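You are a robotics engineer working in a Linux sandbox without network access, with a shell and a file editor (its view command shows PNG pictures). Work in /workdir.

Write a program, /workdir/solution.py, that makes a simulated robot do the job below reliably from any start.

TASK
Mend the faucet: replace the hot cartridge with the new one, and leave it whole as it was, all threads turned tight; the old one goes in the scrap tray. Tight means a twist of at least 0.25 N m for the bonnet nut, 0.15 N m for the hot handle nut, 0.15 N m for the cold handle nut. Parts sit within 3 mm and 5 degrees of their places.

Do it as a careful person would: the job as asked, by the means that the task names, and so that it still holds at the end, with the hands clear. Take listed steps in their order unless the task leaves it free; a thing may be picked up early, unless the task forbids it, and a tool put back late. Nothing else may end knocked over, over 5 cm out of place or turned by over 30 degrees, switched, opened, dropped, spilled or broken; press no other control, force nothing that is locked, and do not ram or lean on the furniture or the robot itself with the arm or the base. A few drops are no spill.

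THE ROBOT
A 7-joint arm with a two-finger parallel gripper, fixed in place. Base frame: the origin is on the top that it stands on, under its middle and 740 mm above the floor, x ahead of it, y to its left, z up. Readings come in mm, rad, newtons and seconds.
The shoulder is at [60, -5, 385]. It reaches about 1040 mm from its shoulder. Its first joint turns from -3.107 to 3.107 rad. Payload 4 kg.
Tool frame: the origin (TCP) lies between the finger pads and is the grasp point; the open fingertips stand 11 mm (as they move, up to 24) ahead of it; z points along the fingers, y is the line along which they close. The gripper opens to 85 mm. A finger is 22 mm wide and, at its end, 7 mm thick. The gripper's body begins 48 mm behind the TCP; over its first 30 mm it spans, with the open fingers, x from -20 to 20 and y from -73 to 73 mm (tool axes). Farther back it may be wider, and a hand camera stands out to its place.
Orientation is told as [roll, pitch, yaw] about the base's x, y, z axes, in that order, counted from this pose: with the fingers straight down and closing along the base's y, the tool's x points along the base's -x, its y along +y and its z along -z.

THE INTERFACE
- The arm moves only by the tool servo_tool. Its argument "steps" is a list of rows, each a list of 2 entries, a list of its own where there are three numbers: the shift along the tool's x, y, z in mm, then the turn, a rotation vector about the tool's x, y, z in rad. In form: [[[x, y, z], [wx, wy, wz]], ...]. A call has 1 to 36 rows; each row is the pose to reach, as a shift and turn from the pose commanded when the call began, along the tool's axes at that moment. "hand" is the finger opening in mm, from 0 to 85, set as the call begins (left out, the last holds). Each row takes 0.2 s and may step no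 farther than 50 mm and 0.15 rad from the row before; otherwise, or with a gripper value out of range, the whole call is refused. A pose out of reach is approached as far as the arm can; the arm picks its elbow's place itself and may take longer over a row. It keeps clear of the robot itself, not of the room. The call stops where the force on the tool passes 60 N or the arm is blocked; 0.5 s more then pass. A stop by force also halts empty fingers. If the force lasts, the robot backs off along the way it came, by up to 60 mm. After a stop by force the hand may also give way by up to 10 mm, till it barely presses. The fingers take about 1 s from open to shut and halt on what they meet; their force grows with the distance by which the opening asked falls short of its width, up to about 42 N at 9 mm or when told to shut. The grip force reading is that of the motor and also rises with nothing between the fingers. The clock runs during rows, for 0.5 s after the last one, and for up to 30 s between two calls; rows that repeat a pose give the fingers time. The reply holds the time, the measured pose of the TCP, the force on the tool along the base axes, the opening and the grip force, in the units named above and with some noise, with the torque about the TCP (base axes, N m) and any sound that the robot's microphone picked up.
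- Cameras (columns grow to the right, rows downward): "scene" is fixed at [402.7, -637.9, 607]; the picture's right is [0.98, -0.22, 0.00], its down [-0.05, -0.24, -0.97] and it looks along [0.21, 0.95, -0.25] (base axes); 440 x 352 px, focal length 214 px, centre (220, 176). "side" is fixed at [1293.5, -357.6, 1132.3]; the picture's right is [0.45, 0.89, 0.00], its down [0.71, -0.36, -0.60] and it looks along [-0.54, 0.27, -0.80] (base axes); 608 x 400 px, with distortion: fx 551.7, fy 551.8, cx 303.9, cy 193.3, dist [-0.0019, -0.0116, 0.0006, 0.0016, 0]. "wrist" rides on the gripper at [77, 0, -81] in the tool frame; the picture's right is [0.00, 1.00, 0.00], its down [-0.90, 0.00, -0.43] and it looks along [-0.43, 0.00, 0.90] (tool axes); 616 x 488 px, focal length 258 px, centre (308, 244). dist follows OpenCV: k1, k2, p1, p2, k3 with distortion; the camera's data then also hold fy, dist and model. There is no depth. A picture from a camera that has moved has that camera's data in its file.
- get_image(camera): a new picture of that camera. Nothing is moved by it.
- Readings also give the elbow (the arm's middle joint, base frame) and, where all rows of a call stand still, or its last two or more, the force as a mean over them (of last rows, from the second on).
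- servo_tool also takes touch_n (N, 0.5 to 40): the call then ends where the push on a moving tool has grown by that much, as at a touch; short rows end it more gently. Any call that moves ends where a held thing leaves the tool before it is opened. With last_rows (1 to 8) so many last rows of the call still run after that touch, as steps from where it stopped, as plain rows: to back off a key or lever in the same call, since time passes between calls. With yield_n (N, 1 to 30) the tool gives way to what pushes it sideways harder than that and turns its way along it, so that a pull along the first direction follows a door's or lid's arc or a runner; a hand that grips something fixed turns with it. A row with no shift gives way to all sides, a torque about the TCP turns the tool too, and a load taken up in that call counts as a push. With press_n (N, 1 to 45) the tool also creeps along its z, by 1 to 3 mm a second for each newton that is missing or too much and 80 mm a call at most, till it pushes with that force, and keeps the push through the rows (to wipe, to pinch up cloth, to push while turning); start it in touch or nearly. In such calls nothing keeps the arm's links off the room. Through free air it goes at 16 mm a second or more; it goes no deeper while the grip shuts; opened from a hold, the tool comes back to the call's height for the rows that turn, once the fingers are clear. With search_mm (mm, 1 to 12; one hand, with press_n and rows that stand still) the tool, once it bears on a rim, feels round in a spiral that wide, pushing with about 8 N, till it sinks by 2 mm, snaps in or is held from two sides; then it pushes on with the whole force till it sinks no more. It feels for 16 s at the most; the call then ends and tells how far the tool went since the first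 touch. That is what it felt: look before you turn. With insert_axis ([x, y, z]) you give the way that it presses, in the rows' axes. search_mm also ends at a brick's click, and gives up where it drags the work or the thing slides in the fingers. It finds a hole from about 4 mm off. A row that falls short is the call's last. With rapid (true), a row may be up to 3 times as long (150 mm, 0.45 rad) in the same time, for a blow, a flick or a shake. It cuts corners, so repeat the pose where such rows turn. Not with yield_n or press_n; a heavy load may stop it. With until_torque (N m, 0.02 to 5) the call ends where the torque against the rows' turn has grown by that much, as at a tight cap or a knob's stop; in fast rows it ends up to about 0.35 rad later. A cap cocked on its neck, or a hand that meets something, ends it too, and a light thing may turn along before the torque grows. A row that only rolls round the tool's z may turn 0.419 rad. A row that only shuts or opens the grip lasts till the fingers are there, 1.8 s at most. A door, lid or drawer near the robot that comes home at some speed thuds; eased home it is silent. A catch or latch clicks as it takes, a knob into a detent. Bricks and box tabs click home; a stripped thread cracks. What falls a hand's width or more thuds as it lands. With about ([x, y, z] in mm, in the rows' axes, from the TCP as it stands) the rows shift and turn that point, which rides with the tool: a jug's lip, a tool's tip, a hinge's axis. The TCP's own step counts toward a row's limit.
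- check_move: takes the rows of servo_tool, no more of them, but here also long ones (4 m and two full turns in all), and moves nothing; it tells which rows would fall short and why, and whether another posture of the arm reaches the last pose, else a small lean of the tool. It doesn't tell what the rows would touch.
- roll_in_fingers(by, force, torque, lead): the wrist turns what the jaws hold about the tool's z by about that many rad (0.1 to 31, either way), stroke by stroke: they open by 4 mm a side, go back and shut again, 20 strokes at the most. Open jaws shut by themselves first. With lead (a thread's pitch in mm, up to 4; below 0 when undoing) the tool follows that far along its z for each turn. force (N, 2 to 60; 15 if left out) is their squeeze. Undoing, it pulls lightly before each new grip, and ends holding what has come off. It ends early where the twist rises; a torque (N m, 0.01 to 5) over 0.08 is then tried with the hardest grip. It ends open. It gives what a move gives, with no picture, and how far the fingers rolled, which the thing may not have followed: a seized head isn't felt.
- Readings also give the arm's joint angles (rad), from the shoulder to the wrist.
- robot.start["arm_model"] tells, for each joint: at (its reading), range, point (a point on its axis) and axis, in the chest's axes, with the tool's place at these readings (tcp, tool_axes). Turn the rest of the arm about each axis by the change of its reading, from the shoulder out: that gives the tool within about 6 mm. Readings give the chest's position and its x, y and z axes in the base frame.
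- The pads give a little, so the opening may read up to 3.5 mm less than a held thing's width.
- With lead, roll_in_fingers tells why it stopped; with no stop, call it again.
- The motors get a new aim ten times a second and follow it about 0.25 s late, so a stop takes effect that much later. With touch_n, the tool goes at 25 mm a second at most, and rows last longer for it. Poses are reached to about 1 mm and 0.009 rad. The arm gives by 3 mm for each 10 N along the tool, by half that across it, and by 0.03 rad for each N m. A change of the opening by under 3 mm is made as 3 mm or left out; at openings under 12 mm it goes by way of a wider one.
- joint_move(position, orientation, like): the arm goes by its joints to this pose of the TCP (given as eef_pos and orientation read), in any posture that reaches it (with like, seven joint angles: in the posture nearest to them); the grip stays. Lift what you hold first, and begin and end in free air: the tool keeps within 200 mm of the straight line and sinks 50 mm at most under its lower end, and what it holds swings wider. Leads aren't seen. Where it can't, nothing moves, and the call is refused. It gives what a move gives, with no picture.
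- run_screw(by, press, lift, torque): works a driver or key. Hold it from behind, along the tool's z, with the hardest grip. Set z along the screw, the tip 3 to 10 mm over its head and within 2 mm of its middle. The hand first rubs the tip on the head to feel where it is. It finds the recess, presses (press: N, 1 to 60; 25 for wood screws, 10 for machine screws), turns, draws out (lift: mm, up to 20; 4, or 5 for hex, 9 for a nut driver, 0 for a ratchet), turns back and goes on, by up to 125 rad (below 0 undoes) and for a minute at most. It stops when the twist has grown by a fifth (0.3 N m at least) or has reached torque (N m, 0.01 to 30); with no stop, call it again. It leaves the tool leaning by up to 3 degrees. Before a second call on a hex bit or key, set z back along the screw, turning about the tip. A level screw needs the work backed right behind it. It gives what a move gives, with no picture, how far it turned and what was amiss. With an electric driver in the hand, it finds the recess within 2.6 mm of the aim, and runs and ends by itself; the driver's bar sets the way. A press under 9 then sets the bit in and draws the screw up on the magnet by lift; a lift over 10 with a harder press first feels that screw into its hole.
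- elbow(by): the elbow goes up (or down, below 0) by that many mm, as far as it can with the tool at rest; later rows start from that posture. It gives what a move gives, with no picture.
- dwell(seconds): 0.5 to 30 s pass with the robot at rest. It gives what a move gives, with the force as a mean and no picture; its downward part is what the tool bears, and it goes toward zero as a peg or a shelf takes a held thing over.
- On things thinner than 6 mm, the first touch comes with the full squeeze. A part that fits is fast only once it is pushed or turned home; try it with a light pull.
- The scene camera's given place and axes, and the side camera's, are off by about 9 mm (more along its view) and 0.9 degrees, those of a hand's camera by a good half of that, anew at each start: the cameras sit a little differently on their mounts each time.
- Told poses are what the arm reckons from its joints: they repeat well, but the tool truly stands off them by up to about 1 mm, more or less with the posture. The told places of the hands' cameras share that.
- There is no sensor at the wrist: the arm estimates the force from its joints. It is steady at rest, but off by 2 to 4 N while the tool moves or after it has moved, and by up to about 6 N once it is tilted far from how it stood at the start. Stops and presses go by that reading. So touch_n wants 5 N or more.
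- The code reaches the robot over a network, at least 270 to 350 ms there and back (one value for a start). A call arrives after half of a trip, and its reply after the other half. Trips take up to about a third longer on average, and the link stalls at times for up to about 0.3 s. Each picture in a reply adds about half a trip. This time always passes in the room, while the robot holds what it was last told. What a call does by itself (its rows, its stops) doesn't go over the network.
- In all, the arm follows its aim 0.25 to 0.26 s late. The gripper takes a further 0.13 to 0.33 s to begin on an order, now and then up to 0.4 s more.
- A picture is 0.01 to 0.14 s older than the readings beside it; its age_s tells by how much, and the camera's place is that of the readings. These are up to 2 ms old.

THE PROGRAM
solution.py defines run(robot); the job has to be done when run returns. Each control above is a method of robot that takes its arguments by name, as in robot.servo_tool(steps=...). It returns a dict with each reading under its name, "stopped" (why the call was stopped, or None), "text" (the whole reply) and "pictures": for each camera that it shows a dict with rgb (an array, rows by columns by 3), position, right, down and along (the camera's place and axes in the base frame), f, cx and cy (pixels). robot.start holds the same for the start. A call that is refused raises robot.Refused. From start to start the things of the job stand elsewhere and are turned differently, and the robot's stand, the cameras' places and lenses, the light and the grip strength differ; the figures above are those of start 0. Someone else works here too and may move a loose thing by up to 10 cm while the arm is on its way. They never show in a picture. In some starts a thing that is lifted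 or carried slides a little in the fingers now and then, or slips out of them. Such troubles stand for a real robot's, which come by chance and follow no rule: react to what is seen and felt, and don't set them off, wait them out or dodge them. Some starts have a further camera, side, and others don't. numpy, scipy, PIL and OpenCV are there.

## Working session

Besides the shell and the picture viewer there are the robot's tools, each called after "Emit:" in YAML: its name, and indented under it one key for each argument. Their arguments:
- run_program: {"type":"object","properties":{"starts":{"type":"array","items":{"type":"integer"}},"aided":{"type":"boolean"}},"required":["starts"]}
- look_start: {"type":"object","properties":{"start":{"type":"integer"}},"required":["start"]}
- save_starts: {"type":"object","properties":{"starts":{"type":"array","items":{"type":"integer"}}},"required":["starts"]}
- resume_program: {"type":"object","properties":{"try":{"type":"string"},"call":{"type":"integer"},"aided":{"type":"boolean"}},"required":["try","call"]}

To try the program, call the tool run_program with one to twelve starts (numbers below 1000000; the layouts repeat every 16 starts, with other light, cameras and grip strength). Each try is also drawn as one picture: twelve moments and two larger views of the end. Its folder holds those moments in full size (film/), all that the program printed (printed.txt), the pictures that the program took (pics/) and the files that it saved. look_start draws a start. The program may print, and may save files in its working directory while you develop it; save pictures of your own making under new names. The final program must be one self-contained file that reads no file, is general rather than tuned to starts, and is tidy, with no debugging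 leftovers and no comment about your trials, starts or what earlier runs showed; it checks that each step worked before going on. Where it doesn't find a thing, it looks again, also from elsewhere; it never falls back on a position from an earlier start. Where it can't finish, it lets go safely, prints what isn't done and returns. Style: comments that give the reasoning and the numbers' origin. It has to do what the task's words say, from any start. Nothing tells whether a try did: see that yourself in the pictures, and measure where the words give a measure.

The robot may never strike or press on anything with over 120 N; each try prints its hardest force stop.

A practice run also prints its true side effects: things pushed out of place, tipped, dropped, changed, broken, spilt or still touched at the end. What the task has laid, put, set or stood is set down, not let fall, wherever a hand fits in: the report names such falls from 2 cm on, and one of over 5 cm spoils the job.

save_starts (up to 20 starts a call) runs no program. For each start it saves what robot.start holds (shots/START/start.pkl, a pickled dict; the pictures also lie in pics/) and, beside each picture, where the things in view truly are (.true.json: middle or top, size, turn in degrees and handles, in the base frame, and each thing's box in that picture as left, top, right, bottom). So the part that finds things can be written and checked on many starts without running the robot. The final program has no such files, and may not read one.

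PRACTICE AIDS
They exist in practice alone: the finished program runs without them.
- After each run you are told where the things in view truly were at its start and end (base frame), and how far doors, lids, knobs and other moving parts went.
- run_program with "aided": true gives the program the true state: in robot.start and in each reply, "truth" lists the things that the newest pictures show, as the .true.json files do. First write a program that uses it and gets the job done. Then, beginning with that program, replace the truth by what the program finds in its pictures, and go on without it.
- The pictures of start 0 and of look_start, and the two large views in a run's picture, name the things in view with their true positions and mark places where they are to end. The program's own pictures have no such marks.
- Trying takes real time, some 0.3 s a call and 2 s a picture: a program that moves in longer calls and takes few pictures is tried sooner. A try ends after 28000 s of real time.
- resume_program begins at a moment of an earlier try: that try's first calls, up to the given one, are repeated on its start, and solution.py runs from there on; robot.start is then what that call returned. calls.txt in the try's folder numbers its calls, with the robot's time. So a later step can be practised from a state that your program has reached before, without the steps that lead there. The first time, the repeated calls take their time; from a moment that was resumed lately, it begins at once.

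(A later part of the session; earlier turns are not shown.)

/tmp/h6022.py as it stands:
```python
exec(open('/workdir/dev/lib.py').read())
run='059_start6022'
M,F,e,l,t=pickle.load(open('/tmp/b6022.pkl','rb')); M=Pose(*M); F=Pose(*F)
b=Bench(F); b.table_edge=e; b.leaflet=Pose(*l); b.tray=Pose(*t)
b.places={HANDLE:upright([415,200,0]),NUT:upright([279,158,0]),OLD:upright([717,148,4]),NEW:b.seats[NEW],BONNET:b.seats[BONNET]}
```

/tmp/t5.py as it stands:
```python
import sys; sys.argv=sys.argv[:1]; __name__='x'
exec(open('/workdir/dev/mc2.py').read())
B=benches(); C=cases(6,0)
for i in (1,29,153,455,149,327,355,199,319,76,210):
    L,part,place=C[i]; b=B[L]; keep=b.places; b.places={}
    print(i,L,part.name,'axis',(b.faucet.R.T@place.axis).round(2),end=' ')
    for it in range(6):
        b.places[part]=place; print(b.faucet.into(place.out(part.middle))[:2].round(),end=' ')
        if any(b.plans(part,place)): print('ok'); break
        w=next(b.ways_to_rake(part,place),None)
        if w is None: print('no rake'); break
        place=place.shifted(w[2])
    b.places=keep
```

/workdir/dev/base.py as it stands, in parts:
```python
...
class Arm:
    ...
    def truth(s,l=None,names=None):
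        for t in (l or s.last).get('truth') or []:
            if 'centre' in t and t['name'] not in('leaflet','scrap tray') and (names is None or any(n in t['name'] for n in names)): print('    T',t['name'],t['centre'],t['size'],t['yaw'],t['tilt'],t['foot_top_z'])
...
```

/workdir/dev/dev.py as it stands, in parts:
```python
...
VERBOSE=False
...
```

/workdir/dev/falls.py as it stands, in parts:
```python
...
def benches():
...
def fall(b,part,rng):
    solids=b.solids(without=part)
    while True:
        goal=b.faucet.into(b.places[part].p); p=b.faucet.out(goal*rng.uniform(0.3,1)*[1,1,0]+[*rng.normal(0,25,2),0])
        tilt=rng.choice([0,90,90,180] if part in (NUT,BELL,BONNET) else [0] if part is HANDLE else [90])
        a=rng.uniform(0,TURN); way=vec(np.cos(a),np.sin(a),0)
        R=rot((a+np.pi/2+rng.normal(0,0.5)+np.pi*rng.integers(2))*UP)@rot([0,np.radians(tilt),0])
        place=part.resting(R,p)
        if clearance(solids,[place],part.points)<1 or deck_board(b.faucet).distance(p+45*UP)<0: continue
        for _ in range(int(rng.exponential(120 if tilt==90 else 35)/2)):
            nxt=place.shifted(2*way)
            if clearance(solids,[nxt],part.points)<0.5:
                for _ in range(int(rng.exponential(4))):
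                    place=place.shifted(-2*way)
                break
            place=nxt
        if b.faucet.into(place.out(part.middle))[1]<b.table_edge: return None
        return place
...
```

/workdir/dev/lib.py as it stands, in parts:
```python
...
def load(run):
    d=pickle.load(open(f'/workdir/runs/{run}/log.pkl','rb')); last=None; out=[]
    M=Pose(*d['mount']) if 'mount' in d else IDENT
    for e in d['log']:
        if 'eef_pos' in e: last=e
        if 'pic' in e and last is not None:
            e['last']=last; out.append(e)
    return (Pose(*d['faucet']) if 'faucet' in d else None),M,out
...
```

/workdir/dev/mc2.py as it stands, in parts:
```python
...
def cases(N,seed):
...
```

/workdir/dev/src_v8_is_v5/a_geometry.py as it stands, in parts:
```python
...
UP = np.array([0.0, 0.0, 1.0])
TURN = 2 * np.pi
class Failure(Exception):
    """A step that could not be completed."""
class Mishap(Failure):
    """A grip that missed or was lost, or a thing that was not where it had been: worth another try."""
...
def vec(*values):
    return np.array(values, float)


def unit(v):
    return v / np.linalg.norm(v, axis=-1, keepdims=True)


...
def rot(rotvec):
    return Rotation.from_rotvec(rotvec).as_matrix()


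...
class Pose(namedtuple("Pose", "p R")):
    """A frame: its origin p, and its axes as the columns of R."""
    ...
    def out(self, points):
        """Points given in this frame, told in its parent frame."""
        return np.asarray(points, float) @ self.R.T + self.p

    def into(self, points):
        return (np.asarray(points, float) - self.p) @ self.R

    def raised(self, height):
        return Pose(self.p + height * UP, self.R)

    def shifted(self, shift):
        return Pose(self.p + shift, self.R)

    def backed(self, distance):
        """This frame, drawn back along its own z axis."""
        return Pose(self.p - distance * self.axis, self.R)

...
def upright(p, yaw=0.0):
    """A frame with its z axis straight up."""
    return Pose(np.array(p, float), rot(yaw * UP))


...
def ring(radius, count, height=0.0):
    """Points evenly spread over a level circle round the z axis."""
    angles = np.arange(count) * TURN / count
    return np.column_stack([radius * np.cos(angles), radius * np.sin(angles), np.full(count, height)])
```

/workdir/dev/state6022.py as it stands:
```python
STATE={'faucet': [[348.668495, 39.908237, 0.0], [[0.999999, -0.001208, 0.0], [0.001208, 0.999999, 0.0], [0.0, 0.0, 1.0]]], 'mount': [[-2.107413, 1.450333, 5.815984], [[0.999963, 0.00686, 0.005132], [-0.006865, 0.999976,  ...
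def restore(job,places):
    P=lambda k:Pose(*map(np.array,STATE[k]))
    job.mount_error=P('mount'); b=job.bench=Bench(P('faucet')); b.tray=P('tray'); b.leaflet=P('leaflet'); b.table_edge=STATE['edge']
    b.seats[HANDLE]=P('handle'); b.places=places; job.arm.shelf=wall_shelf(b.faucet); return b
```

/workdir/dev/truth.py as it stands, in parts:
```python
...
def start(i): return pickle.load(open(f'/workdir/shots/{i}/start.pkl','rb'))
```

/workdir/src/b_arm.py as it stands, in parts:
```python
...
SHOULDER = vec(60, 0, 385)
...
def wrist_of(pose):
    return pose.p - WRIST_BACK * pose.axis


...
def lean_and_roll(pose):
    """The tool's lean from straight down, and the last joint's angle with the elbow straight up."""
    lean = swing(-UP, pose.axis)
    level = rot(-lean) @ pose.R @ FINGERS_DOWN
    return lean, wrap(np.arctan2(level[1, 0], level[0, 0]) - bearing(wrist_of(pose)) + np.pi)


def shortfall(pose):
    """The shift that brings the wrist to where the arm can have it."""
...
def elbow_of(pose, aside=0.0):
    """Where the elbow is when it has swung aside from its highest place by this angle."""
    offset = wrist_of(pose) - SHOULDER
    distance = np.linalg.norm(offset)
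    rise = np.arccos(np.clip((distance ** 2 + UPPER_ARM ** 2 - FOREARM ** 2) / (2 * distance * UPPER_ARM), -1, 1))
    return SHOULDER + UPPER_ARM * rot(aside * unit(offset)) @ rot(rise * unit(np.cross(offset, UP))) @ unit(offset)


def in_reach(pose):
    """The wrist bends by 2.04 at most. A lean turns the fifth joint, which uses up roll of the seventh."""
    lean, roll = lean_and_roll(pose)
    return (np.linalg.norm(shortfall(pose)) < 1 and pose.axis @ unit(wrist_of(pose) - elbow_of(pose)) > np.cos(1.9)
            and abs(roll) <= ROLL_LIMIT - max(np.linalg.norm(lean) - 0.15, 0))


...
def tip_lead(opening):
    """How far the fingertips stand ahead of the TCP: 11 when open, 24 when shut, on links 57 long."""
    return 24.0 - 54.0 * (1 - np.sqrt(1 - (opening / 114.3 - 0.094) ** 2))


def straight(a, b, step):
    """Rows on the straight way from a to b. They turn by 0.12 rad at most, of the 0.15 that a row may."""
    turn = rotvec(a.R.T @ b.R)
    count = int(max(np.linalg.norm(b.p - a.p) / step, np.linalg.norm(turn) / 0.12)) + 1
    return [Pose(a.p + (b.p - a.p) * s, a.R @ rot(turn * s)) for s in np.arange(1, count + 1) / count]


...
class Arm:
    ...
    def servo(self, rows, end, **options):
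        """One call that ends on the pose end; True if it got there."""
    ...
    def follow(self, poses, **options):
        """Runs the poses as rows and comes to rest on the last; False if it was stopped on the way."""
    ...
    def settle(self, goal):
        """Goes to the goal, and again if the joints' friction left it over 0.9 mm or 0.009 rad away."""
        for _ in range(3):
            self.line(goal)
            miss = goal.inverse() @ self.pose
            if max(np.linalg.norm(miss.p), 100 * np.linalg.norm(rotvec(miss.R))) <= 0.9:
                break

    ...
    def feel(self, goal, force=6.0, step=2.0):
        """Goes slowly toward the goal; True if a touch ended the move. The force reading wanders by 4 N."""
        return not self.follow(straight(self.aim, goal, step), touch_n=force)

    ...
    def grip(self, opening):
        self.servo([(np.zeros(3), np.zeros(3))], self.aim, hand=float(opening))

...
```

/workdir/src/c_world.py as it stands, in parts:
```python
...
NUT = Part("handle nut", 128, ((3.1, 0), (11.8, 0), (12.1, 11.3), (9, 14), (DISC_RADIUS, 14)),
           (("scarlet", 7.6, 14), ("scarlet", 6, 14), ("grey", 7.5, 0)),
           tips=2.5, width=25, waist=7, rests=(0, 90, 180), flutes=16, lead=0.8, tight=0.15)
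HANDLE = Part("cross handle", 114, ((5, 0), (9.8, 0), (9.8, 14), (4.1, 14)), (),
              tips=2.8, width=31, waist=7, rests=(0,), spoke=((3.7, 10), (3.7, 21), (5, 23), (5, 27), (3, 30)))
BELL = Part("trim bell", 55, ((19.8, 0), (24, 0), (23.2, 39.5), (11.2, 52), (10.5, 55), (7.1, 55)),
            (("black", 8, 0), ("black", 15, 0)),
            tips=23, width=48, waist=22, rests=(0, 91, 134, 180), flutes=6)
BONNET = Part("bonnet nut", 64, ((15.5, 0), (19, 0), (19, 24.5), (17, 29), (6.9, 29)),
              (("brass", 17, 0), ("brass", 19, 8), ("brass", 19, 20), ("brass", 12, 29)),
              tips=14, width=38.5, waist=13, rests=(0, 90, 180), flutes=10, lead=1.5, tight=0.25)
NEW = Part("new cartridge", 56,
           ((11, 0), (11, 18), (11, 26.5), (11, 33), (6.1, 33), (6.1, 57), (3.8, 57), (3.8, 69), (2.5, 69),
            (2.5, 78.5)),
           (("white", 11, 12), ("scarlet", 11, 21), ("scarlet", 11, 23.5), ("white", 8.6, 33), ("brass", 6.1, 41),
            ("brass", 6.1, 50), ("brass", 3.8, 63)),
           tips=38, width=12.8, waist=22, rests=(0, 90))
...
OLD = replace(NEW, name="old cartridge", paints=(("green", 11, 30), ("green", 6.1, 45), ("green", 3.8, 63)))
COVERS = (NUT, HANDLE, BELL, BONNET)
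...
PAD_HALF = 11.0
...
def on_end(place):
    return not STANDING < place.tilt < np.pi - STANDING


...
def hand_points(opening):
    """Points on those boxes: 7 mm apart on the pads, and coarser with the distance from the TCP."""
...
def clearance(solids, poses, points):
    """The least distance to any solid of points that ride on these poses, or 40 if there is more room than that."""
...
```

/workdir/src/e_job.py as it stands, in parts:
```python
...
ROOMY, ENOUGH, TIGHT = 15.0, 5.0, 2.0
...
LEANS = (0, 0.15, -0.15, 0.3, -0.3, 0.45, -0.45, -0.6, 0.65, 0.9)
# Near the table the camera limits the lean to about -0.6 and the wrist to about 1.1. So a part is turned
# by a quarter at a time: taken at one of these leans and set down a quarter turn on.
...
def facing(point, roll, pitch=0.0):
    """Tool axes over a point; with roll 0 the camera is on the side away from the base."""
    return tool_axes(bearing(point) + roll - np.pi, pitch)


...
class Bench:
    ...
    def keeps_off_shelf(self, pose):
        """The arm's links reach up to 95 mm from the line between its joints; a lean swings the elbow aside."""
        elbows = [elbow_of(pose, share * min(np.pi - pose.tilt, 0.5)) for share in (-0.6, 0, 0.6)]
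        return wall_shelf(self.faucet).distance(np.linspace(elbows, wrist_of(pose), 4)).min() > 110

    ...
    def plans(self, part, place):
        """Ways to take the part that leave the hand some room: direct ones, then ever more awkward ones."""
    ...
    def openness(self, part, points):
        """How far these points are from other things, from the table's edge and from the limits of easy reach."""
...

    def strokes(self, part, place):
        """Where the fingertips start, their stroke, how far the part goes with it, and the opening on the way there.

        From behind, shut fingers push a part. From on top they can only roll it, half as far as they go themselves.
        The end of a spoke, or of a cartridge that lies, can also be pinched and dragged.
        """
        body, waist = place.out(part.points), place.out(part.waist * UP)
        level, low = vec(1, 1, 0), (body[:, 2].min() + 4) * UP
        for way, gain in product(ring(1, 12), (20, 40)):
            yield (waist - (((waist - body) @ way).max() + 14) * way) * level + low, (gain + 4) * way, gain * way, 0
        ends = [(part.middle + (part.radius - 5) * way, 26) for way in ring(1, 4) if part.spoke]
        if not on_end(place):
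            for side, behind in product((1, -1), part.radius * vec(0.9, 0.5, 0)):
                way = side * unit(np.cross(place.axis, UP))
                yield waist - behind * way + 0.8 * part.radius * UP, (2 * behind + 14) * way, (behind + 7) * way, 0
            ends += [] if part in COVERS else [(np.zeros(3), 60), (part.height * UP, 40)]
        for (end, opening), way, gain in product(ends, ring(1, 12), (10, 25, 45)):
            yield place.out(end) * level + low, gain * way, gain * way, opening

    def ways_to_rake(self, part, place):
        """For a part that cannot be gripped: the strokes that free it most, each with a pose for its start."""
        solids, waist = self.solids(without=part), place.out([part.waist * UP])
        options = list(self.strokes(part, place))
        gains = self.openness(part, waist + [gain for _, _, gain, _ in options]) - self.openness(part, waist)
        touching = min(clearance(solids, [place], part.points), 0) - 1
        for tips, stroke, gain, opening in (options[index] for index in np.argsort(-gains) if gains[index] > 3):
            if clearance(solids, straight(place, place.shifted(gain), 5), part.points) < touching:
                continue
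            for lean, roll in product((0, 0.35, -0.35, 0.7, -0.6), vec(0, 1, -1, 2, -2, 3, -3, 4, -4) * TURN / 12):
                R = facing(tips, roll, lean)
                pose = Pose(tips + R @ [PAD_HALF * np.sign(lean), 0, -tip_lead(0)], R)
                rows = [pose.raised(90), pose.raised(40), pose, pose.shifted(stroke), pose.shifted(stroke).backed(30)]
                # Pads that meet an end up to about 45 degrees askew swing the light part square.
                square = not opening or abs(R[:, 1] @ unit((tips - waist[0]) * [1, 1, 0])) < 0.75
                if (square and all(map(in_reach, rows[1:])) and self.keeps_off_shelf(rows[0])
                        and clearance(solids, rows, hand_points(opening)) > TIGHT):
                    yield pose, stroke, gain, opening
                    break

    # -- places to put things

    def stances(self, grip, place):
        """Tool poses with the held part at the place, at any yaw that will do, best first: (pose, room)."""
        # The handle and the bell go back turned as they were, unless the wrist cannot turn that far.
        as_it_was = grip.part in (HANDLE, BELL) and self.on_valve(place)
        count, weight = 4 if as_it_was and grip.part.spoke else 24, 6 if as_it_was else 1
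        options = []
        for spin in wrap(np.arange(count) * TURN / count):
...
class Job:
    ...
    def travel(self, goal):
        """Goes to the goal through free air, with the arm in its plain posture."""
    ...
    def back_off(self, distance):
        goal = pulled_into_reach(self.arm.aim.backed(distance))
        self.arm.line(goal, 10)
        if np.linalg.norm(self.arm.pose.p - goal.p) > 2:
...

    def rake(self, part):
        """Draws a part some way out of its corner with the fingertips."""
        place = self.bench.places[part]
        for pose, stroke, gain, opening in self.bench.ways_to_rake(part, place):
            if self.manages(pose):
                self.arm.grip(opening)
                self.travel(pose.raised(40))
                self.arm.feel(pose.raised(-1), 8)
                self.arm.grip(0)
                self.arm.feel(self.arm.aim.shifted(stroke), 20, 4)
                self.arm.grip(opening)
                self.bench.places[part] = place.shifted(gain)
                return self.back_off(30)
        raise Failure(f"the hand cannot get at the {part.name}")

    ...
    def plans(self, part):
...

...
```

```bash
cd /workdir && cat > dev/ed.py <<'EOF'
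def sub(p,a,b):
    p='/workdir/src/'+p; s=open(p).read(); assert s.count(a)==1,(p,a,s.count(a)); open(p,'w').write(s.replace(a,b))
def between(p,a,b,new):
    p='/workdir/src/'+p; s=open(p).read(); assert s.count(a)==1,(a,s.count(a)); i=s.index(a); j=s.index(b,i); open(p,'w').write(s[:i]+new+s[j:])
EOF
python3 - <<'EOF'
exec(open('/workdir/dev/ed.py').read())
between('e_job.py','    def strokes(self, part, place):','    # -- places to put things','''    def strokes(self, part, place):
        """Where the fingertips start, whether they pinch the part, their stroke, and how far the part goes with it.

        From behind, shut fingers push a part. From on top they can only roll it, half as far as they go themselves.
        A cover can also be pinched at its middle or by a spoke and dragged, and so can a lying cartridge anywhere.
        """
        body, waist = place.out(part.points), place.out(part.waist * UP)
        level, low = vec(1, 1, 0), (body[:, 2].min() + 3) * UP
        for way, gain in product(ring(1, 12), (20, 40)):
            yield (waist - (((waist - body) @ way).max() + 14) * way) * level + low, False, (gain + 4) * way, gain * way
        holds = [part.middle + (part.radius - 5) * way for way in ring(1, 4)] if part.spoke else [part.waist * UP]
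        if not on_end(place):
            for side, behind in product((1, -1), part.radius * vec(0.9, 0.5, 0)):
                way = side * unit(np.cross(place.axis, UP))
                yield waist - behind * way + 0.8 * part.radius * UP, False, (2 * behind + 14) * way, (behind + 7) * way
            holds += [] if part in COVERS else [share * part.height * UP for share in (0, 0.6, 0.8, 1)]
        for hold, way, gain in product(holds, ring(1, 12), (10, 25, 45)):
            yield place.out(hold) * level + low, True, gain * way, gain * way

    def reaches(self, part, place, tips, pinch):
        """Tool poses with the fingertips' lower corners at this point, the plainest first: (pose, opening)."""
        solids, body = self.solids(without=part), place.out(part.points)
        # Pads that meet a spoke or a cartridge up to about 45 degrees askew swing the light part square.
        length = unit(tips - place.p) if part.spoke else place.axis * (part not in COVERS)
        for lean, roll in product(RAKING_LEANS, sorted(np.arange(-9, 10) * TURN / 24, key=abs)):
            R = facing(tips, roll, lean)
            pose = Pose(tips + R @ [PAD_HALF * np.sign(lean), 0, -tip_lead(0)], R)
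            x, y, z = pose.into(body).T
            between = y[(abs(x) < PAD_HALF + 5) & (z < tip_lead(0) + 5)]
            opening = round(2 * (abs(between).max(initial=3) + 5)) if pinch else 0
            if ((not pinch or abs(R[:, 1] @ length) < 0.75) and opening <= 85 and in_reach(pose)
                    and clearance(solids, [pose], hand_points(opening)) > TIGHT):
                yield pose, opening

    def ways_to_rake(self, part, place):
        """For a part that cannot be gripped: the strokes that free it most, each with a pose for its start."""
        solids, waist, reaches = self.solids(without=part), place.out([part.waist * UP]), {}
        options = list(self.strokes(part, place))
        gains = self.openness(part, waist + [gain for *_, gain in options]) - self.openness(part, waist)
        touching = min(clearance(solids, [place], part.points), 0) - 1
        for tips, pinch, stroke, gain in (options[index] for index in np.argsort(-gains) if gains[index] > 3):
            if clearance(solids, straight(place, place.shifted(gain), 5), part.points) < touching:
                continue
            if tuple(tips) not in reaches:
                reaches[tuple(tips)] = list(self.reaches(part, place, tips, pinch))
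            for pose, opening in reaches[tuple(tips)]:
                hover, end = pose.backed(40), pose.shifted(stroke)
                rows = [hover, pose.backed(20), end, end.backed(30)]
                if (all(map(in_reach, rows)) and self.keeps_off_shelf(hover.raised(60))
                        and clearance(solids, rows + [hover.raised(30), hover.raised(60)], hand_points(opening)) > TIGHT):
                    yield pose, stroke, gain, opening
                    break

''')
sub('e_job.py','''# Near the table the camera limits''','''RAKING_LEANS = (0, 0.2, -0.2, 0.4, -0.4, 0.6, -0.6, 0.8, 1.0, 1.15)
# Near the table the camera limits''')
EOF
python3 /tmp/t5.py
(time python3 dev/mc2.py 6 0 > /tmp/mc_0.txt) 2>&1 | grep real & (time python3 dev/mc2.py 6 1 > /tmp/mc_1.txt) 2>&1 | grep real; wait; cut -d' ' -f1-12 /tmp/mc_0.txt /tmp/mc_1.txt | sed 's/leaflet.*//'
```

```text
1 0 handle nut axis [-0.91 -0.41  0.  ] [-5. 65.] [-8. 71.] ok
29 0 new cartridge axis [0.97 0.26 0.  ] [161. -84.] [ 166. -100.] no rake
153 5 handle nut axis [ 0.91 -0.42  0.  ] [-39.  68.] [-17. 107.] ok
455 15 handle nut axis [-0.57 -0.82  0.  ] [-22.  67.] [-32.  74.] [ 7. 97.] ok
149 4 new cartridge axis [-0.81  0.59  0.  ] [ 81. -88.] [ 57. -95.] no rake
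327 10 new cartridge axis [0.97 0.26 0.  ] [125. -73.] no rake
355 11 new cartridge axis [-0.79 -0.61  0.  ] [ 113. -115.] no rake
199 6 bonnet nut axis [-0.33  0.94  0.  ] [ 85. -69.] no rake
319 10 bonnet nut axis [-0.8  0.6  0. ] [-19. -66.] [   4. -105.] ok
76 2 trim bell axis [ 0. -0. -1.] [83. 58.] no rake
210 7 handle nut axis [0.55 0.84 0.  ] [-220.   85.] no rake
real	3m21.340s
real	3m23.298s
3 0 handle nut 90 deck faucet [-20.  60.] 
14 0 trim bell 180 deck faucet [86. 51.] 
29 0 new cartridge 90 faucet faucet [161. -84.] 
76 2 trim bell 180 deck faucet [83. 58.] 
77 2 trim bell 180 deck faucet [26. 53.] 
79 2 bonnet nut 0 deck faucet [61. 33.] 
88 2 new cartridge 90 deck faucet [ 82. -30.] 
95 3 handle nut 90 deck faucet [49. 40.] 
139 4 bonnet nut 180 deck faucet [69. 44.] 
143 4 bonnet nut 0 deck faucet [122.  50.] 
144 4 new cartridge 90 deck faucet [ 41. -45.] 
146 4 new cartridge 90 deck faucet [101. -46.] 
147 4 new cartridge 90 deck faucet [174. -20.] 
148 4 new cartridge 90 deck faucet [104. -51.] 
149 4 new cartridge 90 faucet faucet [ 81. -88.] 
199 6 bonnet nut 90 deck faucet [ 85. -69.] 
202 6 bonnet nut 0 deck faucet [  5. -33.] 
204 6 new cartridge 90 deck faucet [157.  25.] 
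210 7 handle nut 90 stand faucet [-220.   85.] 
240 8 handle nut 90 deck faucet [ 3. 44.] 
297 9 new cartridge 90 deck faucet [90. 33.] 
303 10 handle nut 90 deck faucet [-11.  32.] 
310 10 cross handle 0 deck faucet [46. 50.] 
318 10 bonnet nut 180 deck faucet [  5. -58.] 
321 10 bonnet nut 90 deck faucet [ 70. -62.] 
327 10 new cartridge 90 faucet faucet [125. -73.] 
329 10 new cartridge 90 deck faucet [102. -70.] 
355 11 new cartridge 90 faucet faucet [ 113. -115.] 
358 11 new cartridge 90 deck faucet [ 30. -62.] 
390 13 handle nut 90 deck faucet [57. 24.] 
391 13 handle nut 180 deck faucet [39. 22.] 
395 13 handle nut 90 deck faucet [57. 21.] 
413 13 bonnet nut 180 deck faucet [27. 27.] 
416 13 new cartridge 90 faucet faucet [ 94. -85.] 
424 14 handle nut 90 deck faucet [20. 42.] 
480 {'ok': 384, 'raked': 41, 'deck': 29, 'faucet': 5, 'off table': 20,
3 0 handle nut 90 deck faucet [22. 19.] 
5 0 handle nut 0 deck faucet [33. 21.] 
33 1 handle nut 90 deck faucet [-6. 60.] 
35 1 handle nut 90 faucet faucet [-62.  42.] 
54 1 new cartridge 90 deck faucet [125. -53.] 
59 1 new cartridge 90 deck faucet [125. -49.] 
80 2 bonnet nut 0 deck faucet [41. 48.] 
84 2 new cartridge 90 deck faucet [123. -50.] 
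89 2 new cartridge 90 deck faucet [ 88. -47.] 
106 3 trim bell 180 deck faucet [65. 57.] 
107 3 trim bell 180 deck faucet [105.  54.] 
121 4 handle nut 180 deck faucet [-11.  27.] 
122 4 handle nut 90 deck faucet [-9. 48.] 
143 4 bonnet nut 180 deck faucet [65. 29.] 
144 4 new cartridge 90 faucet faucet [ 144. -134.] 
145 4 new cartridge 90 faucet faucet [121. -95.] 
147 4 new cartridge 90 deck faucet [116. -42.] 
148 4 new cartridge 90 deck faucet [193. -43.] 
149 4 new cartridge 90 faucet faucet [229. -77.] 
153 5 handle nut 90 deck faucet [56. 35.] 
182 6 handle nut 90 deck faucet [19. 21.] 
207 6 new cartridge 90 deck faucet [75. 31.] 
231 7 bonnet nut 180 deck faucet [36. 47.] 
241 8 handle nut 180 deck faucet [28. 48.] 
244 8 handle nut 180 deck faucet [-7. 52.] 
305 10 handle nut 90 deck faucet [96. 40.] 
306 10 cross handle 0 deck faucet [37. 54.] 
307 10 cross handle 0 deck faucet [66. 63.] 
320 10 bonnet nut 0 deck faucet [  5. -33.] 
358 11 new cartridge 90 deck faucet [105. -22.] 
391 13 handle nut 90 deck faucet [ 4. 25.] 
412 13 bonnet nut 180 deck faucet [-1. 59.] 
446 14 new cartridge 90 deck faucet [176. -34.] 
454 15 handle nut 90 stand faucet [-290.  -55.] 
480 {'ok': 378, 'deck': 29, 'raked': 53, 'off table': 15, 'faucet': 4,
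```

```bash
cd /workdir && cat > /tmp/t6.py <<'EOF'
import sys; A=sys.argv[1:]; sys.argv=sys.argv[:1]; __name__='x'
exec(open('/workdir/dev/mc2.py').read())
B=benches(); CC=[cases(6,0),cases(6,1)]
names=['stand']*5+['board','leg','leg','tab','tab','pipe','hotbody','hot','cold','sfoot','riser','run','outlet','lbase','lsheet','lstrut']+['tray']*4
for a in A:
    s,i=map(int,a.split(':')); L,part,place=CC[s][i]; b=B[L]; keep=b.places; b.places={}
    print(a,L,part.name,'axis',(b.faucet.R.T@place.axis).round(2),end=' ')
    for it in range(6):
        b.places[part]=place; print(b.faucet.into(place.out(part.middle))[:2].round(),end=' ')
        if any(b.plans(part,place)): print('ok'); break
        w=next(b.ways_to_rake(part,place),None)
        if w is None:
            print('no rake'); S=b.solids(part)
            for tips in {tuple(o[0]) for o in b.strokes(part,place) if o[1]}:
                tips=np.array(tips); TIGHT=-99; R_=list(b.reaches(part,place,tips,True)); TIGHT=2.0
                if not R_: print('    none in reach'); continue
                c=[clearance(S,[p],hand_points(o)) for p,o in R_]; p,o=R_[int(np.argmax(c))]
                print('   ',b.faucet.into(tips)[:2].round(),'n',sum(x>2 for x in c),'best',round(max(c),1),'lean',round(np.pi-p.tilt,2),'op',o,[(names[k],round(float(x))) for k,s in enumerate(S) if (x:=clearance([s],[p],hand_points(o)))<4])
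            break
        place=place.shifted(w[2])
    else: print('loop')
    b.places=keep
EOF
python3 /tmp/t6.py 0:3 0:14 0:29 0:76 0:143 0:149 0:199 0:210 0:240 0:310 0:318 0:355 0:358 1:33 1:35 1:122 1:144 1:148 1:149 1:244 1:307 1:412
```

```text
0:3 0 handle nut axis [0.89 0.45 0.  ] [-20.  60.] no rake
    [-20.  60.] n 0 best -2.8 lean 0.6 op 36 [('board', -3), ('leg', -2)]
0:14 0 trim bell axis [-0. -0. -1.] [86. 51.] no rake
    [86. 51.] n 0 best -4.3 lean 0.6 op 57 [('board', -4)]
0:29 0 new cartridge axis [0.97 0.26 0.  ] [161. -84.] [ 166. -100.] no rake
    [ 149. -104.] n 1 best 8.0 lean 1.0 op 54 []
    [204. -90.] n 3 best 6.7 lean 1.0 op 83 []
    [189. -94.] n 2 best 10.0 lean 1.0 op 83 []
    [173. -98.] n 2 best 8.0 lean 1.15 op 67 []
    [ 128. -110.] n 7 best 8.1 lean 1.15 op 30 []
0:76 2 trim bell axis [ 0. -0. -1.] [83. 58.] no rake
    [83. 58.] n 0 best 1.2 lean 0.6 op 58 [('board', 1)]
0:143 4 bonnet nut axis [0. 0. 1.] [122.  50.] no rake
    [122.  50.] n 0 best 1.9 lean 1.0 op 48 [('board', 2)]
0:149 4 new cartridge axis [-0.81  0.59  0.  ] [ 81. -88.] [ 57. -95.] no rake
    [  89. -118.] n 2 best 14.0 lean 1.15 op 30 []
    [ 51. -90.] n 0 best -3.4 lean 0.4 op 65 [('board', 0), ('run', -3), ('outlet', -3)]
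    [  71. -105.] n 0 best -2.8 lean 1.15 op 46 [('run', -3), ('outlet', 1)]
    [ 25. -72.] n 0 best -5.1 lean 0.0 op 49 [('board', -5)]
    [ 38. -81.] n 0 best -4.1 lean 0.0 op 67 [('board', -1), ('run', 0), ('outlet', -4)]
0:199 6 bonnet nut axis [-0.33  0.94  0.  ] [ 85. -69.] no rake
    [ 85. -70.] n 0 best -6.1 lean 1.0 op 52 [('board', -6), ('run', -1), ('outlet', 2)]
0:210 7 handle nut axis [0.55 0.84 0.  ] [-220.   85.] no rake
    [-220.   85.] n 0 best -4.8 lean 0.6 op 36 [('stand', 0), ('stand', 3), ('lsheet', -5), ('lstrut', -4)]
0:240 8 handle nut axis [-0.35  0.94  0.  ] [ 3. 44.] no rake
    [ 3. 44.] n 0 best -6.8 lean 0.0 op 37 [('board', -7), ('leg', -3), ('hotbody', -5), ('hot', 3)]
0:310 10 cross handle axis [0. 0. 1.] [46. 50.] no rake
    [61. 70.] n 0 best 0.5 lean 0.6 op 83 [('board', 0)]
    [66. 35.] n 0 best -6.9 lean 0.0 op 71 [('board', -7), ('pipe', -7), ('hotbody', -1), ('cold', -4), ('riser', -5), ('run', -7)]
    [26. 65.] n 0 best -8.1 lean 0.0 op 20 [('board', -8), ('hotbody', 0)]
    [31. 30.] n 0 best -7.3 lean 0.0 op 85 [('board', -7), ('pipe', -6), ('sfoot', -5), ('riser', 3)]
0:318 10 bonnet nut axis [-0.  0. -1.] [  5. -58.] no rake
    [  5. -58.] n 0 best -3.1 lean 0.6 op 48 [('board', 3), ('leg', -3)]
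0:355 11 new cartridge axis [-0.79 -0.61  0.  ] [ 113. -115.] no rake
    [ 106. -120.] n 10 best 29.5 lean 1.15 op 23 []
    [  94. -130.] n 14 best 40.0 lean 1.15 op 23 []
    [  82. -139.] n 21 best 40.0 lean 1.0 op 21 []
    [144. -91.] n 0 best -1.1 lean 0.8 op 55 [('outlet', -1)]
    [ 126. -105.] n 2 best 5.7 lean 1.15 op 32 []
0:358 11 new cartridge axis [-0.99 -0.11  0.  ] [ 30. -62.] no rake
    [  6. -64.] n 0 best -5.4 lean 1.0 op 32 [('board', -5), ('leg', 0)]
    [ 69. -58.] n 0 best -9.0 lean 0.6 op 49 [('board', -9), ('outlet', -4)]
    [ 22. -63.] n 0 best -8.0 lean 0.0 op 64 [('board', -8), ('run', -7), ('outlet', -7)]
    [ -9. -66.] n 0 best -3.3 lean 1.0 op 27 [('board', -2), ('leg', -3)]
    [ 47. -60.] n 0 best -7.0 lean 0.0 op 35 [('board', -7), ('riser', 1), ('run', -7), ('outlet', -1)]
1:33 1 handle nut axis [ 0.32 -0.95  0.  ] [-6. 60.] no rake
    [-6. 60.] n 0 best -4.5 lean 0.6 op 37 [('board', 1), ('leg', -5)]
1:35 1 handle nut axis [ 1.   -0.06  0.  ] [-62.  42.] no rake
    [-62.  42.] n 0 best -1.3 lean 1.0 op 37 [('leg', -1), ('tab', 3)]
1:122 4 handle nut axis [0.99 0.17 0.  ] [-9. 48.] no rake
    [-9. 48.] n 0 best -4.5 lean 1.15 op 36 [('board', -5), ('leg', 0)]
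1:144 4 new cartridge axis [-0.59 -0.81  0.  ] [ 144. -134.] [ 130. -120.] no rake
    [ 116. -139.] n 2 best 17.3 lean 0.4 op 73 []
    [ 126. -126.] n 1 best 5.0 lean 0.4 op 64 []
    [ 107. -152.] n 4 best 7.0 lean 0.2 op 47 []
    [153. -88.] n 0 best -3.4 lean 0.6 op 55 [('outlet', -3)]
    [ 140. -106.] n 0 best -7.2 lean 0.2 op 62 [('board', -5), ('run', -6), ('outlet', -7)]
1:148 4 new cartridge axis [0.59 0.81 0.  ] [193. -43.] no rake
    [182. -56.] n 0 best 1.7 lean 0.6 op 54 [('board', 2), ('leg', 3), ('outlet', 3)]
    [197. -36.] n 0 best -8.6 lean 0.4 op 39 [('board', -9), ('leg', -8), ('pipe', 3), ('cold', -7)]
    [170. -74.] n 0 best -2.5 lean 0.6 op 67 [('outlet', -3)]
    [206. -23.] n 0 best -10.6 lean 0.6 op 25 [('board', -9), ('leg', -9), ('pipe', -7), ('cold', -11)]
    [216. -11.] n 0 best -11.0 lean 0.8 op 48 [('board', -9), ('leg', -11), ('pipe', 3), ('cold', -11)]
1:149 4 new cartridge axis [0.92 0.39 0.  ] [229. -77.] [234. -97.] no rake
    [271. -82.] n 27 best 21.8 lean 1.0 op 49 []
    [256. -88.] n 12 best 14.0 lean 1.0 op 67 []
    [ 198. -112.] n 29 best 16.5 lean 0.0 op 62 []
    [ 219. -103.] n 11 best 26.8 lean 0.6 op 66 []
    [242. -94.] n 11 best 17.9 lean 0.6 op 65 []
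1:244 8 handle nut axis [ 0.  0. -1.] [-7. 52.] no rake
    [-7. 52.] n 0 best -7.1 lean 0.0 op 34 [('board', -7), ('leg', -1), ('hotbody', 0)]
1:307 10 cross handle axis [0. 0. 1.] [66. 63.] no rake
    [49. 45.] n 0 best -8.5 lean 0.6 op 76 [('board', -8), ('sfoot', -2)]
    [83. 81.] n 0 best 0.4 lean 0.6 op 78 [('board', 0)]
    [48. 81.] n 0 best 1.0 lean 0.6 op 32 [('board', 1)]
    [84. 46.] n 0 best -6.6 lean 0.0 op 70 [('board', -7), ('pipe', 1), ('hotbody', 2), ('riser', -4), ('run', -6)]
1:412 13 bonnet nut axis [-0.  0. -1.] [-1. 59.] no rake
    [-1. 59.] n 0 best -4.8 lean 0.6 op 48 [('board', -5), ('leg', -1)]
```

```bash
cd /workdir && cat > /tmp/t7.py <<'EOF'
exec(open('/workdir/dev/lib.py').read())
def wj(pose):
    f=unit(wrist_of(pose)-elbow_of(pose)); n=unit(np.cross(UP,wrist_of(pose)-SHOULDER)); out=[]
    for s in (1,-1):
        h=s*unit(np.cross(f,pose.axis)); j5=np.arctan2(np.cross(n,h)@f,n@h); j6=s*np.arccos(f@pose.axis)
        y=-pose.R[:,1]; j7=np.arctan2(np.cross(h,y)@pose.axis,h@y); out.append((j5,j6,j7))
    return min(out,key=lambda j:abs(j[0])-0.4*np.sign(j[1]))
for p in (vec(330,50,20),vec(480,90,20),vec(620,-250,20)):
  print(p)
  for lean in (-0.6,0.6,1.1):
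    print(lean,' | '.join(f"{lean_and_roll(P)[1]:.1f}: "+' '.join(f'{x:.1f}' for x in wj(P))+(' Y' if in_reach(P) else ' s' if np.linalg.norm(shortfall(P))>1 else ' n') for roll in (0,0.6,1.2,1.6,2.0,2.4) for P in [Pose(p,facing(p,roll,lean))]))
import pickle
print(pickle.load(open('/workdir/shots/0/start.pkl','rb'))['arm_model'])
EOF
python3 /tmp/t7.py
```

```text
[330.  50.  20.]
-0.6 0.0: -0.0 0.8 0.0 Y | 0.4: -0.3 0.8 -0.1 Y | 0.8: -0.7 0.6 -0.0 Y | 1.0: -1.2 0.5 0.3 Y | 1.3: -1.9 0.6 0.7 Y | 1.7: 0.7 -1.0 -2.2 s
0.6 0.0: -0.0 -2.1 -0.0 s | 1.2: -0.6 -1.2 -0.9 s | 1.9: 1.8 0.6 2.5 Y | 2.2: 1.2 0.5 2.9 n | 2.4: 0.7 0.6 -3.1 n | 2.7: 0.4 0.7 -3.0 n
1.1 3.1: -0.0 -0.7 -3.1 s | 1.9: 1.8 1.1 2.1 n | 2.2: 1.1 0.9 2.8 n | 2.4: 0.8 1.1 3.1 n | 2.6: 0.5 1.2 -3.0 n | 2.8: 0.3 1.4 -3.0 n
[480.  90.  20.]
-0.6 0.0: -0.0 1.3 -0.0 Y | 0.4: -0.3 1.2 -0.3 Y | 0.9: -0.6 0.9 -0.4 Y | 1.2: -0.9 0.7 -0.4 Y | 1.6: -1.5 0.6 -0.1 Y | 2.0: 0.9 -0.7 -2.9 Y
0.6 0.0: -0.0 -1.0 -0.0 Y | 0.9: -0.7 -0.8 -0.3 Y | 1.6: 1.4 0.6 -3.0 Y | 2.0: 0.8 0.8 -2.7 Y | 2.3: 0.5 1.0 -2.7 n | 2.6: 0.3 1.2 -2.8 n
1.1 0.0: -0.0 -2.1 -0.0 n | 1.3: -1.1 -1.3 -0.5 Y | 1.9: 1.3 1.1 -3.1 n | 2.2: 0.9 1.3 -2.9 n | 2.4: 0.6 1.6 -2.8 n | 2.7: 0.4 1.9 -2.8 n
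[ 620. -250.   20.]
-0.6 0.0: -0.0 2.0 -0.0 s | 0.5: -0.3 2.0 -0.5 s | 1.0: -0.5 1.5 -0.8 Y | 1.3: -0.7 1.1 -0.9 Y | 1.7: -1.0 0.7 -0.9 Y | 2.2: -1.5 0.5 -0.7 n
0.6 0.0: -0.0 -0.4 0.0 Y | 0.8: 1.8 0.4 -2.5 Y | 1.5: 0.9 0.8 -2.2 Y | 1.9: 0.6 1.1 -2.2 Y | 2.2: 0.5 1.5 -2.3 n | 2.6: 0.3 1.9 -2.5 s
1.1 0.0: -0.0 -1.3 -0.0 Y | 1.0: -1.0 -1.1 0.0 Y | 1.7: 1.2 1.2 -2.6 n | 2.0: 0.9 1.6 -2.3 n | 2.3: 0.8 2.1 -2.2 s | 2.6: 0.6 2.3 -2.5 s
{'at': [-0.04765, 0.51156, 0.61837, 1.4481, -0.30037, 1.27549, -2.44992], 'range': [[-3.05433, 3.05433], [-2.19911, 2.19911], [-3.05433, 3.05433], [0.03491, 2.53073], [-3.05433, 3.05433], [-2.04204, 2.04204], [-3.05433, 3.05433]], 'point': [[60.0, 0.0, -128.3], [59.7, -5.4, 0.0], [162.3, -16.6, 183.5], [268.7, -16.5, 365.1], [425.7, -138.9, 303.0], [503.9, -203.5, 272.4], [504.2, -203.6, 104.9]], 'axis': [[0.0, 0.0, 1.0], [0.0477, 0.9989, 0.0], [-0.489, 0.0233, -0.872], [0.5437, 0.7898, -0.2838], [-0.7368, 0.6112, 0.2892], [0.6383, 0.7698, -0.0006], [-0.0011, 0.0017, 1.0]], 'slides': [False, False, False, False, False, False, False], 'tcp': [504.3, -203.9, -37.1], 'tool_axes': [[-1.0, 0.0005, -0.0011], [0.0005, 1.0, -0.0017], [0.0011, -0.0017, -1.0]]}
```

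```bash
cd /workdir && python3 - <<'EOF'
exec(open('/workdir/dev/ed.py').read())
between('e_job.py','    def strokes(self, part, place):','    # -- places to put things','''    def strokes(self, part, place):
        """Where the fingertips start, whether they pinch the part, their stroke, and how far the part goes with it.

        From behind, shut fingers push a part. From on top they can only roll it, half as far as they go themselves.
        A cover can also be pinched at its waist or by a spoke and dragged, and so can a lying cartridge anywhere.
        """
        body, waist = place.out(part.points), place.out(part.waist * UP)
        for way, gain in product(ring(1, 12), (20, 40)):
            behind = waist - (((waist - body) @ way).max() + 14) * way
            yield vec(*behind[:2], body[:, 2].min() + 4), False, (gain + 4) * way, gain * way
        holds = [part.middle + (part.radius - 5) * way for way in ring(1, 4)] if part.spoke else [part.waist * UP]
        if not on_end(place):
            for side, behind in product((1, -1), part.radius * vec(0.9, 0.5, 0)):
                way = side * unit(np.cross(place.axis, UP))
                yield waist - behind * way + 0.8 * part.radius * UP, False, (2 * behind + 14) * way, (behind + 7) * way
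            holds += [] if part in COVERS else [height * UP for height in (3, 45, 62, 75)]
        for hold, way, gain in product(holds, ring(1, 12), (10, 25, 50, 100)):
            yield place.out(hold), True, gain * way, gain * way

    def reaches(self, part, place, point, pinch):
        """Tool poses that have the fingertips on a point, or the pads round it, the plainest first: (pose, opening)."""
        solids, body = self.solids(without=part), place.out(part.points)
        # Pads that meet a spoke or a cartridge up to about 45 degrees askew swing the light part square.
        length = unit(point - place.out(part.middle)) if part.spoke else place.axis * (part not in COVERS)
        corner = vec(*point[:2], max(point[2] - 12, body[:, 2].min() + 3)) if pinch else point
        rolls = sorted(np.arange(-9, 10) * TURN / 24, key=abs)
        for aside, lean, roll in product((0, 8, -8) if pinch else (0,), RAKING_LEANS, rolls):
            R = facing(point, roll, lean)
            tips = corner + aside * unit(R[:, 0] * [1, 1, 0]) + PAD_HALF * np.sign(lean) * R[:, 0]
            pose = Pose(tips - tip_lead(0) * R[:, 2], R)
            x, y, z = pose.into(np.vstack([point, body])).T
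            opening = round(2 * abs(y[(abs(x) < PAD_HALF + 4) & (z < tip_lead(0) + 4)]).max() + 8) if pinch else 0
            catches = abs(x[0]) < PAD_HALF - 2 and z[0] < tip_lead(0) - 2 and abs(R[:, 1] @ length) < 0.75
            if ((catches or not pinch) and opening <= 85 and in_reach(pose)
                    and clearance(solids, [pose], hand_points(opening)) > TIGHT):
                yield pose, opening

    def ways_to_rake(self, part, place):
        """For a part that cannot be gripped: the strokes that free it most, each with a pose for its start."""
        solids, waist, reaches = self.solids(without=part), place.out([part.waist * UP]), {}
        options = list(self.strokes(part, place))
        gains = self.openness(part, waist + [gain for *_, gain in options]) - self.openness(part, waist)
        touching = min(clearance(solids, [place], part.points), 0) - 1
        for point, pinch, stroke, gain in (options[index] for index in np.argsort(-gains) if gains[index] > 3):
            if clearance(solids, straight(place, place.shifted(gain), 5), part.points) < touching:
                continue
            if tuple(point) not in reaches:
                reaches[tuple(point)] = list(self.reaches(part, place, point, pinch))
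            for pose, opening in reaches[tuple(point)]:
                hover, end = pose.backed(40), pose.shifted(stroke)
                rows = [hover, pose.backed(20), *straight(pose, end, 20), end.backed(20), end.backed(40)]
                if (all(map(in_reach, rows)) and self.keeps_off_shelf(hover.raised(60))
                        and clearance(solids, rows + [hover.raised(50)], hand_points(opening)) > TIGHT):
                    yield pose, stroke, gain, opening
                    break

''')
EOF
sed -i 's/if clearance(solids,\[nxt\],part.points)<0.5:/if clearance(solids,[nxt],dense(part))<0.5:/; s/if clearance(solids,\[place\],part.points)<1 or/if clearance(solids,[place],dense(part))<1 or/' dev/falls.py
cat >> dev/falls.py <<'EOF'
@lru_cache
def dense(part): return np.vstack([part.points]+[ring(r0+(r1-r0)*s,16,z0+(z1-z0)*s) for (r0,z0),(r1,z1) in zip(part.profile,part.profile[1:]) if z1-z0>10 for s in (.25,.5,.75)])
EOF
rm /tmp/cases_*; 
(time python3 dev/mc2.py 6 0 > /tmp/mc_0.txt) 2>&1 | grep real & (time python3 dev/mc2.py 6 1 > /tmp/mc_1.txt) 2>&1 | grep real; wait; cat /tmp/mc_0.txt /tmp/mc_1.txt | sed 's/leaflet \[.*//'
```

```text
real	3m23.005s
real	4m14.126s
30 1 handle nut 180 deck faucet [35. 20.] 
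54 1 new cartridge 90 deck faucet [ 91. -42.] 
55 1 new cartridge 90 faucet faucet [162. -64.] 
64 2 handle nut 0 deck faucet [45. 48.] 
81 2 bonnet nut 0 deck faucet [15. 43.] 
86 2 new cartridge 90 deck faucet [168. -50.] 
88 2 new cartridge 90 deck faucet [157. -35.] 
94 3 handle nut 180 deck faucet [-11.  54.] 
121 4 handle nut 90 deck faucet [209.  53.] 
122 4 handle nut 90 deck faucet [53. 23.] 
139 4 bonnet nut 180 deck faucet [53. 32.] 
143 4 bonnet nut 0 deck faucet [171.  45.] 
145 4 new cartridge 90 faucet faucet [  63. -103.] 
149 4 new cartridge 90 deck faucet [ 83. -32.] 
157 5 cross handle 0 deck faucet [135.  44.] 
184 6 handle nut 90 deck faucet [-2. 24.] 
185 6 handle nut 90 deck faucet [106.  30.] 
187 6 cross handle 0 deck faucet [28. 33.] 
199 6 bonnet nut 180 faucet faucet [106. -71.] 
234 7 new cartridge 90 deck faucet [ 32. -21.] 
245 8 handle nut 90 deck faucet [-13.  23.] 
267 8 new cartridge 90 deck faucet [146.  37.] 
296 9 new cartridge 90 faucet faucet [51. 75.] 
297 9 new cartridge 90 deck faucet [32. 60.] 
298 9 new cartridge 90 deck faucet [24. 59.] 
299 9 new cartridge 90 deck faucet [72. 42.] 
304 10 handle nut 90 deck faucet [-15.  59.] 
325 10 new cartridge 90 deck faucet [133. -49.] 
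327 10 new cartridge 90 deck faucet [142. -21.] 
328 10 new cartridge 90 deck faucet [109. -42.] 
355 11 new cartridge 90 deck faucet [ 24. -37.] 
391 13 handle nut 0 deck faucet [-10.  55.] 
392 13 handle nut 180 deck faucet [45. 27.] 
412 13 bonnet nut 180 deck faucet [-1. 54.] 
419 13 new cartridge 90 deck faucet [ 96. -82.] 
423 14 handle nut 90 deck faucet [30. 28.] 
447 14 new cartridge 90 far faucet [694.  46.] 
472 15 bonnet nut 180 faucet faucet [ 76. -70.] 
476 15 new cartridge 90 deck faucet [172. -52.] 
479 15 new cartridge 90 far faucet [679. -17.] 
480 {'ok': 375, 'raked': 50, 'off table': 15, 'deck': 33, 'faucet': 5, 'far': 2}
3 0 handle nut 90 deck faucet [22. 19.] 
5 0 handle nut 0 deck faucet [33. 21.] 
31 1 handle nut 90 deck faucet [-7. 49.] 
33 1 handle nut 0 deck faucet [124.  43.] 
85 2 new cartridge 90 deck faucet [166. -25.] 
116 3 new cartridge 90 faucet faucet [115. -67.] 
120 4 handle nut 90 deck faucet [112.  24.] 
125 4 handle nut 90 deck faucet [90. 31.] 
145 4 new cartridge 90 deck faucet [124. -40.] 
148 4 new cartridge 90 deck faucet [ 86. -57.] 
149 4 new cartridge 90 deck faucet [108. -50.] 
294 9 new cartridge 90 deck faucet [17. 50.] 
299 9 new cartridge 90 deck faucet [66. 37.] 
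300 10 handle nut 90 deck faucet [140.  31.] 
304 10 handle nut 90 deck faucet [51. 23.] 
319 10 bonnet nut 180 deck faucet [ 74. -34.] 
320 10 bonnet nut 180 deck faucet [ 58. -69.] 
324 10 new cartridge 90 faucet faucet [  59. -113.] 
357 11 new cartridge 90 deck faucet [ 16. -49.] 
371 12 cross handle 0 deck faucet [ 1. 49.] 
393 13 handle nut 90 deck faucet [ 9. 23.] 
395 13 handle nut 180 deck faucet [-8. 33.] 
414 13 new cartridge 90 deck faucet [113. -47.] 
415 13 new cartridge 90 deck faucet [ 85. -81.] 
419 13 new cartridge 90 deck faucet [124. -54.] 
420 14 handle nut 0 deck faucet [31. 24.] 
425 14 handle nut 90 deck faucet [ 2. 31.] 
480 {'ok': 390, 'deck': 25, 'raked': 55, 'faucet': 2, 'off table': 8}
```

```bash
cd /workdir && python3 - <<'EOF'
exec(open('/workdir/dev/ed.py').read())
sub('e_job.py','''                self.travel(pose.raised(40))
                self.arm.feel(pose.raised(-1), 8)
                self.arm.grip(0)
                self.arm.feel(self.arm.aim.shifted(stroke), 20, 4)
                self.arm.grip(opening)
                self.bench.places[part] = place.shifted(gain)
                return self.back_off(30)
''','''                self.travel(pose.backed(40))
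                self.arm.settle(pose.backed(36))
                self.arm.feel(pose.raised(-1), 8)
                self.arm.grip(0)
                self.arm.feel(self.arm.aim.shifted(stroke), 20, 4)
                self.arm.grip(opening)
                self.bench.places[part] = place.shifted(gain)
                return self.back_off(40)
''')
EOF
cat > dev/t15.py <<'EOF'
class Dropper(Dev):
    """lets go of the carried part at a random moment of a carry"""
    def __init__(self,robot):
        super().__init__(robot)
        self.rng=rng=np.random.default_rng(int(abs(robot.start['eef_pos'][0])*10+abs(robot.start['contact_force'][0])*1000)+SEED); self.fuse=None; self.count={}; self.dropped=None
        arm=self.arm; servo=arm.servo
        def rigged(rows,end,**o):
            if self.fuse is not None and arm.load and 'hand' not in o and 'press_n' not in o:
                d=np.cumsum(np.linalg.norm(np.diff([np.zeros(3)]+[r[0] for r in rows],axis=0),axis=1))
                if d[-1]>self.fuse:
                    k=int(np.argmax(d>self.fuse)); self.fuse=None; part=arm.load; arm.load=None; start=arm.aim
                    poses=[start@Pose(np.array(r[0]),rot(r[1])) for r in rows]
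                    k0=max(k-2,0)
                    if k0: servo(rows[:k0],poses[k0-1],**o)
                    at=poses[k]@self.grip.held; w=arm.opening
                    self.dropped=(part,self.bench.faucet.into(at.p),arm.robot.n)
                    arm.follow(poses[k0:k+1],hand=float(w+7))
                    arm.follow(straight(arm.aim,arm.aim,5)*2)
                    arm.grip(0); arm.load=part
                    if arm.opening>3: print('  ',arm.robot.n,'drop',part.name,'z',round(at.p[2]),'closed to',arm.opening)
                    raise Mishap('TEST')
                self.fuse-=d[-1]
            return servo(rows,end,**o)
        arm.servo=rigged
    def carry(self,grip,rest):
        super().carry(grip,rest); self.fuse=None
        if self.rng.uniform()<P_DROP and self.count.get(self.stepname,0)<1:
            self.fuse=self.rng.uniform(5,420)
        self.count[self.stepname]=1
    def persist(self,name,*a):
        self.stepname=name; return super().persist(name,*a)
    def search(self,part,near):
        d,self.dropped=self.dropped,None; n=self.arm.robot.n; self.budget=6
        try: super().search(part,near)
        finally:
            F=self.bench.faucet; p=self.bench.places.get(part); t=self.truth(part,near)
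            print('  ',n,'search',part.name,'from',d and np.round(d[1]).astype(int).tolist(),'at',p and (np.round(F.into(p.out(part.middle))).astype(int).tolist(),round(np.degrees(p.tilt))),'calls',self.arm.robot.n-n,'' if p else t and np.round(F.into(t['centre'])))
    def find_in(self,views,part,tried):
        if super().find_in(views,part,tried): return True
        self.budget=getattr(self,'budget',9)-1
        if self.budget<=0: raise Failure('search budget')
        return False
_print=print
def print(*a):
    if not str(a[0]).endswith('TEST.'): _print(*a)
SEED=0; P_DROP=0.5
Job=Dropper
EOF
sh dev/mk.sh t15; cat dev/state6022.py - > dev/t14.py <<'EOF'
class Resumed(Dev):
    def __init__(self,robot):
        super().__init__(robot)
        b=restore(self,{HANDLE:upright([415,200,0]),NUT:upright([279,158,0]),OLD:upright([717,148,4])})
        b.places[NEW]=b.seats[NEW]; b.places[BONNET]=b.seats[BONNET]
    def first(self): self.search(BELL,vec(215,300,0))
    def steps(self): return [('x',self.first)]+super().steps()[8:9]
Job=Resumed; VERBOSE=True
EOF
cat > /tmp/t2.py <<'EOF'
exec(open('/tmp/h6022.py').read())
P=Pose(*pickle.load(open('/tmp/p6022.pkl','rb'))); b.places[BELL]=P
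for p in islice(b.plans(BELL,P),6): print(p.pose.p.round(),round(np.pi-p.pose.tilt,2),p.pose.R[2,0]>0,p.room,p.direct,p.grip.spare)
EOF
python3 /tmp/t2.py; sh dev/mk.sh t14
```

```text
built t15
[199. 316.  37.] 0.45 False 15.0 False 12
[197. 316.  36.] 0.6 False 15.0 False 12
[202. 316.  38.] 0.45 False 15.0 False 12
[196. 317.  36.] 0.45 False 15.0 False 12
[200. 316.  38.] 0.6 False 15.0 False 12
[195. 317.  34.] 0.6 False 15.0 False 12
built t14
```

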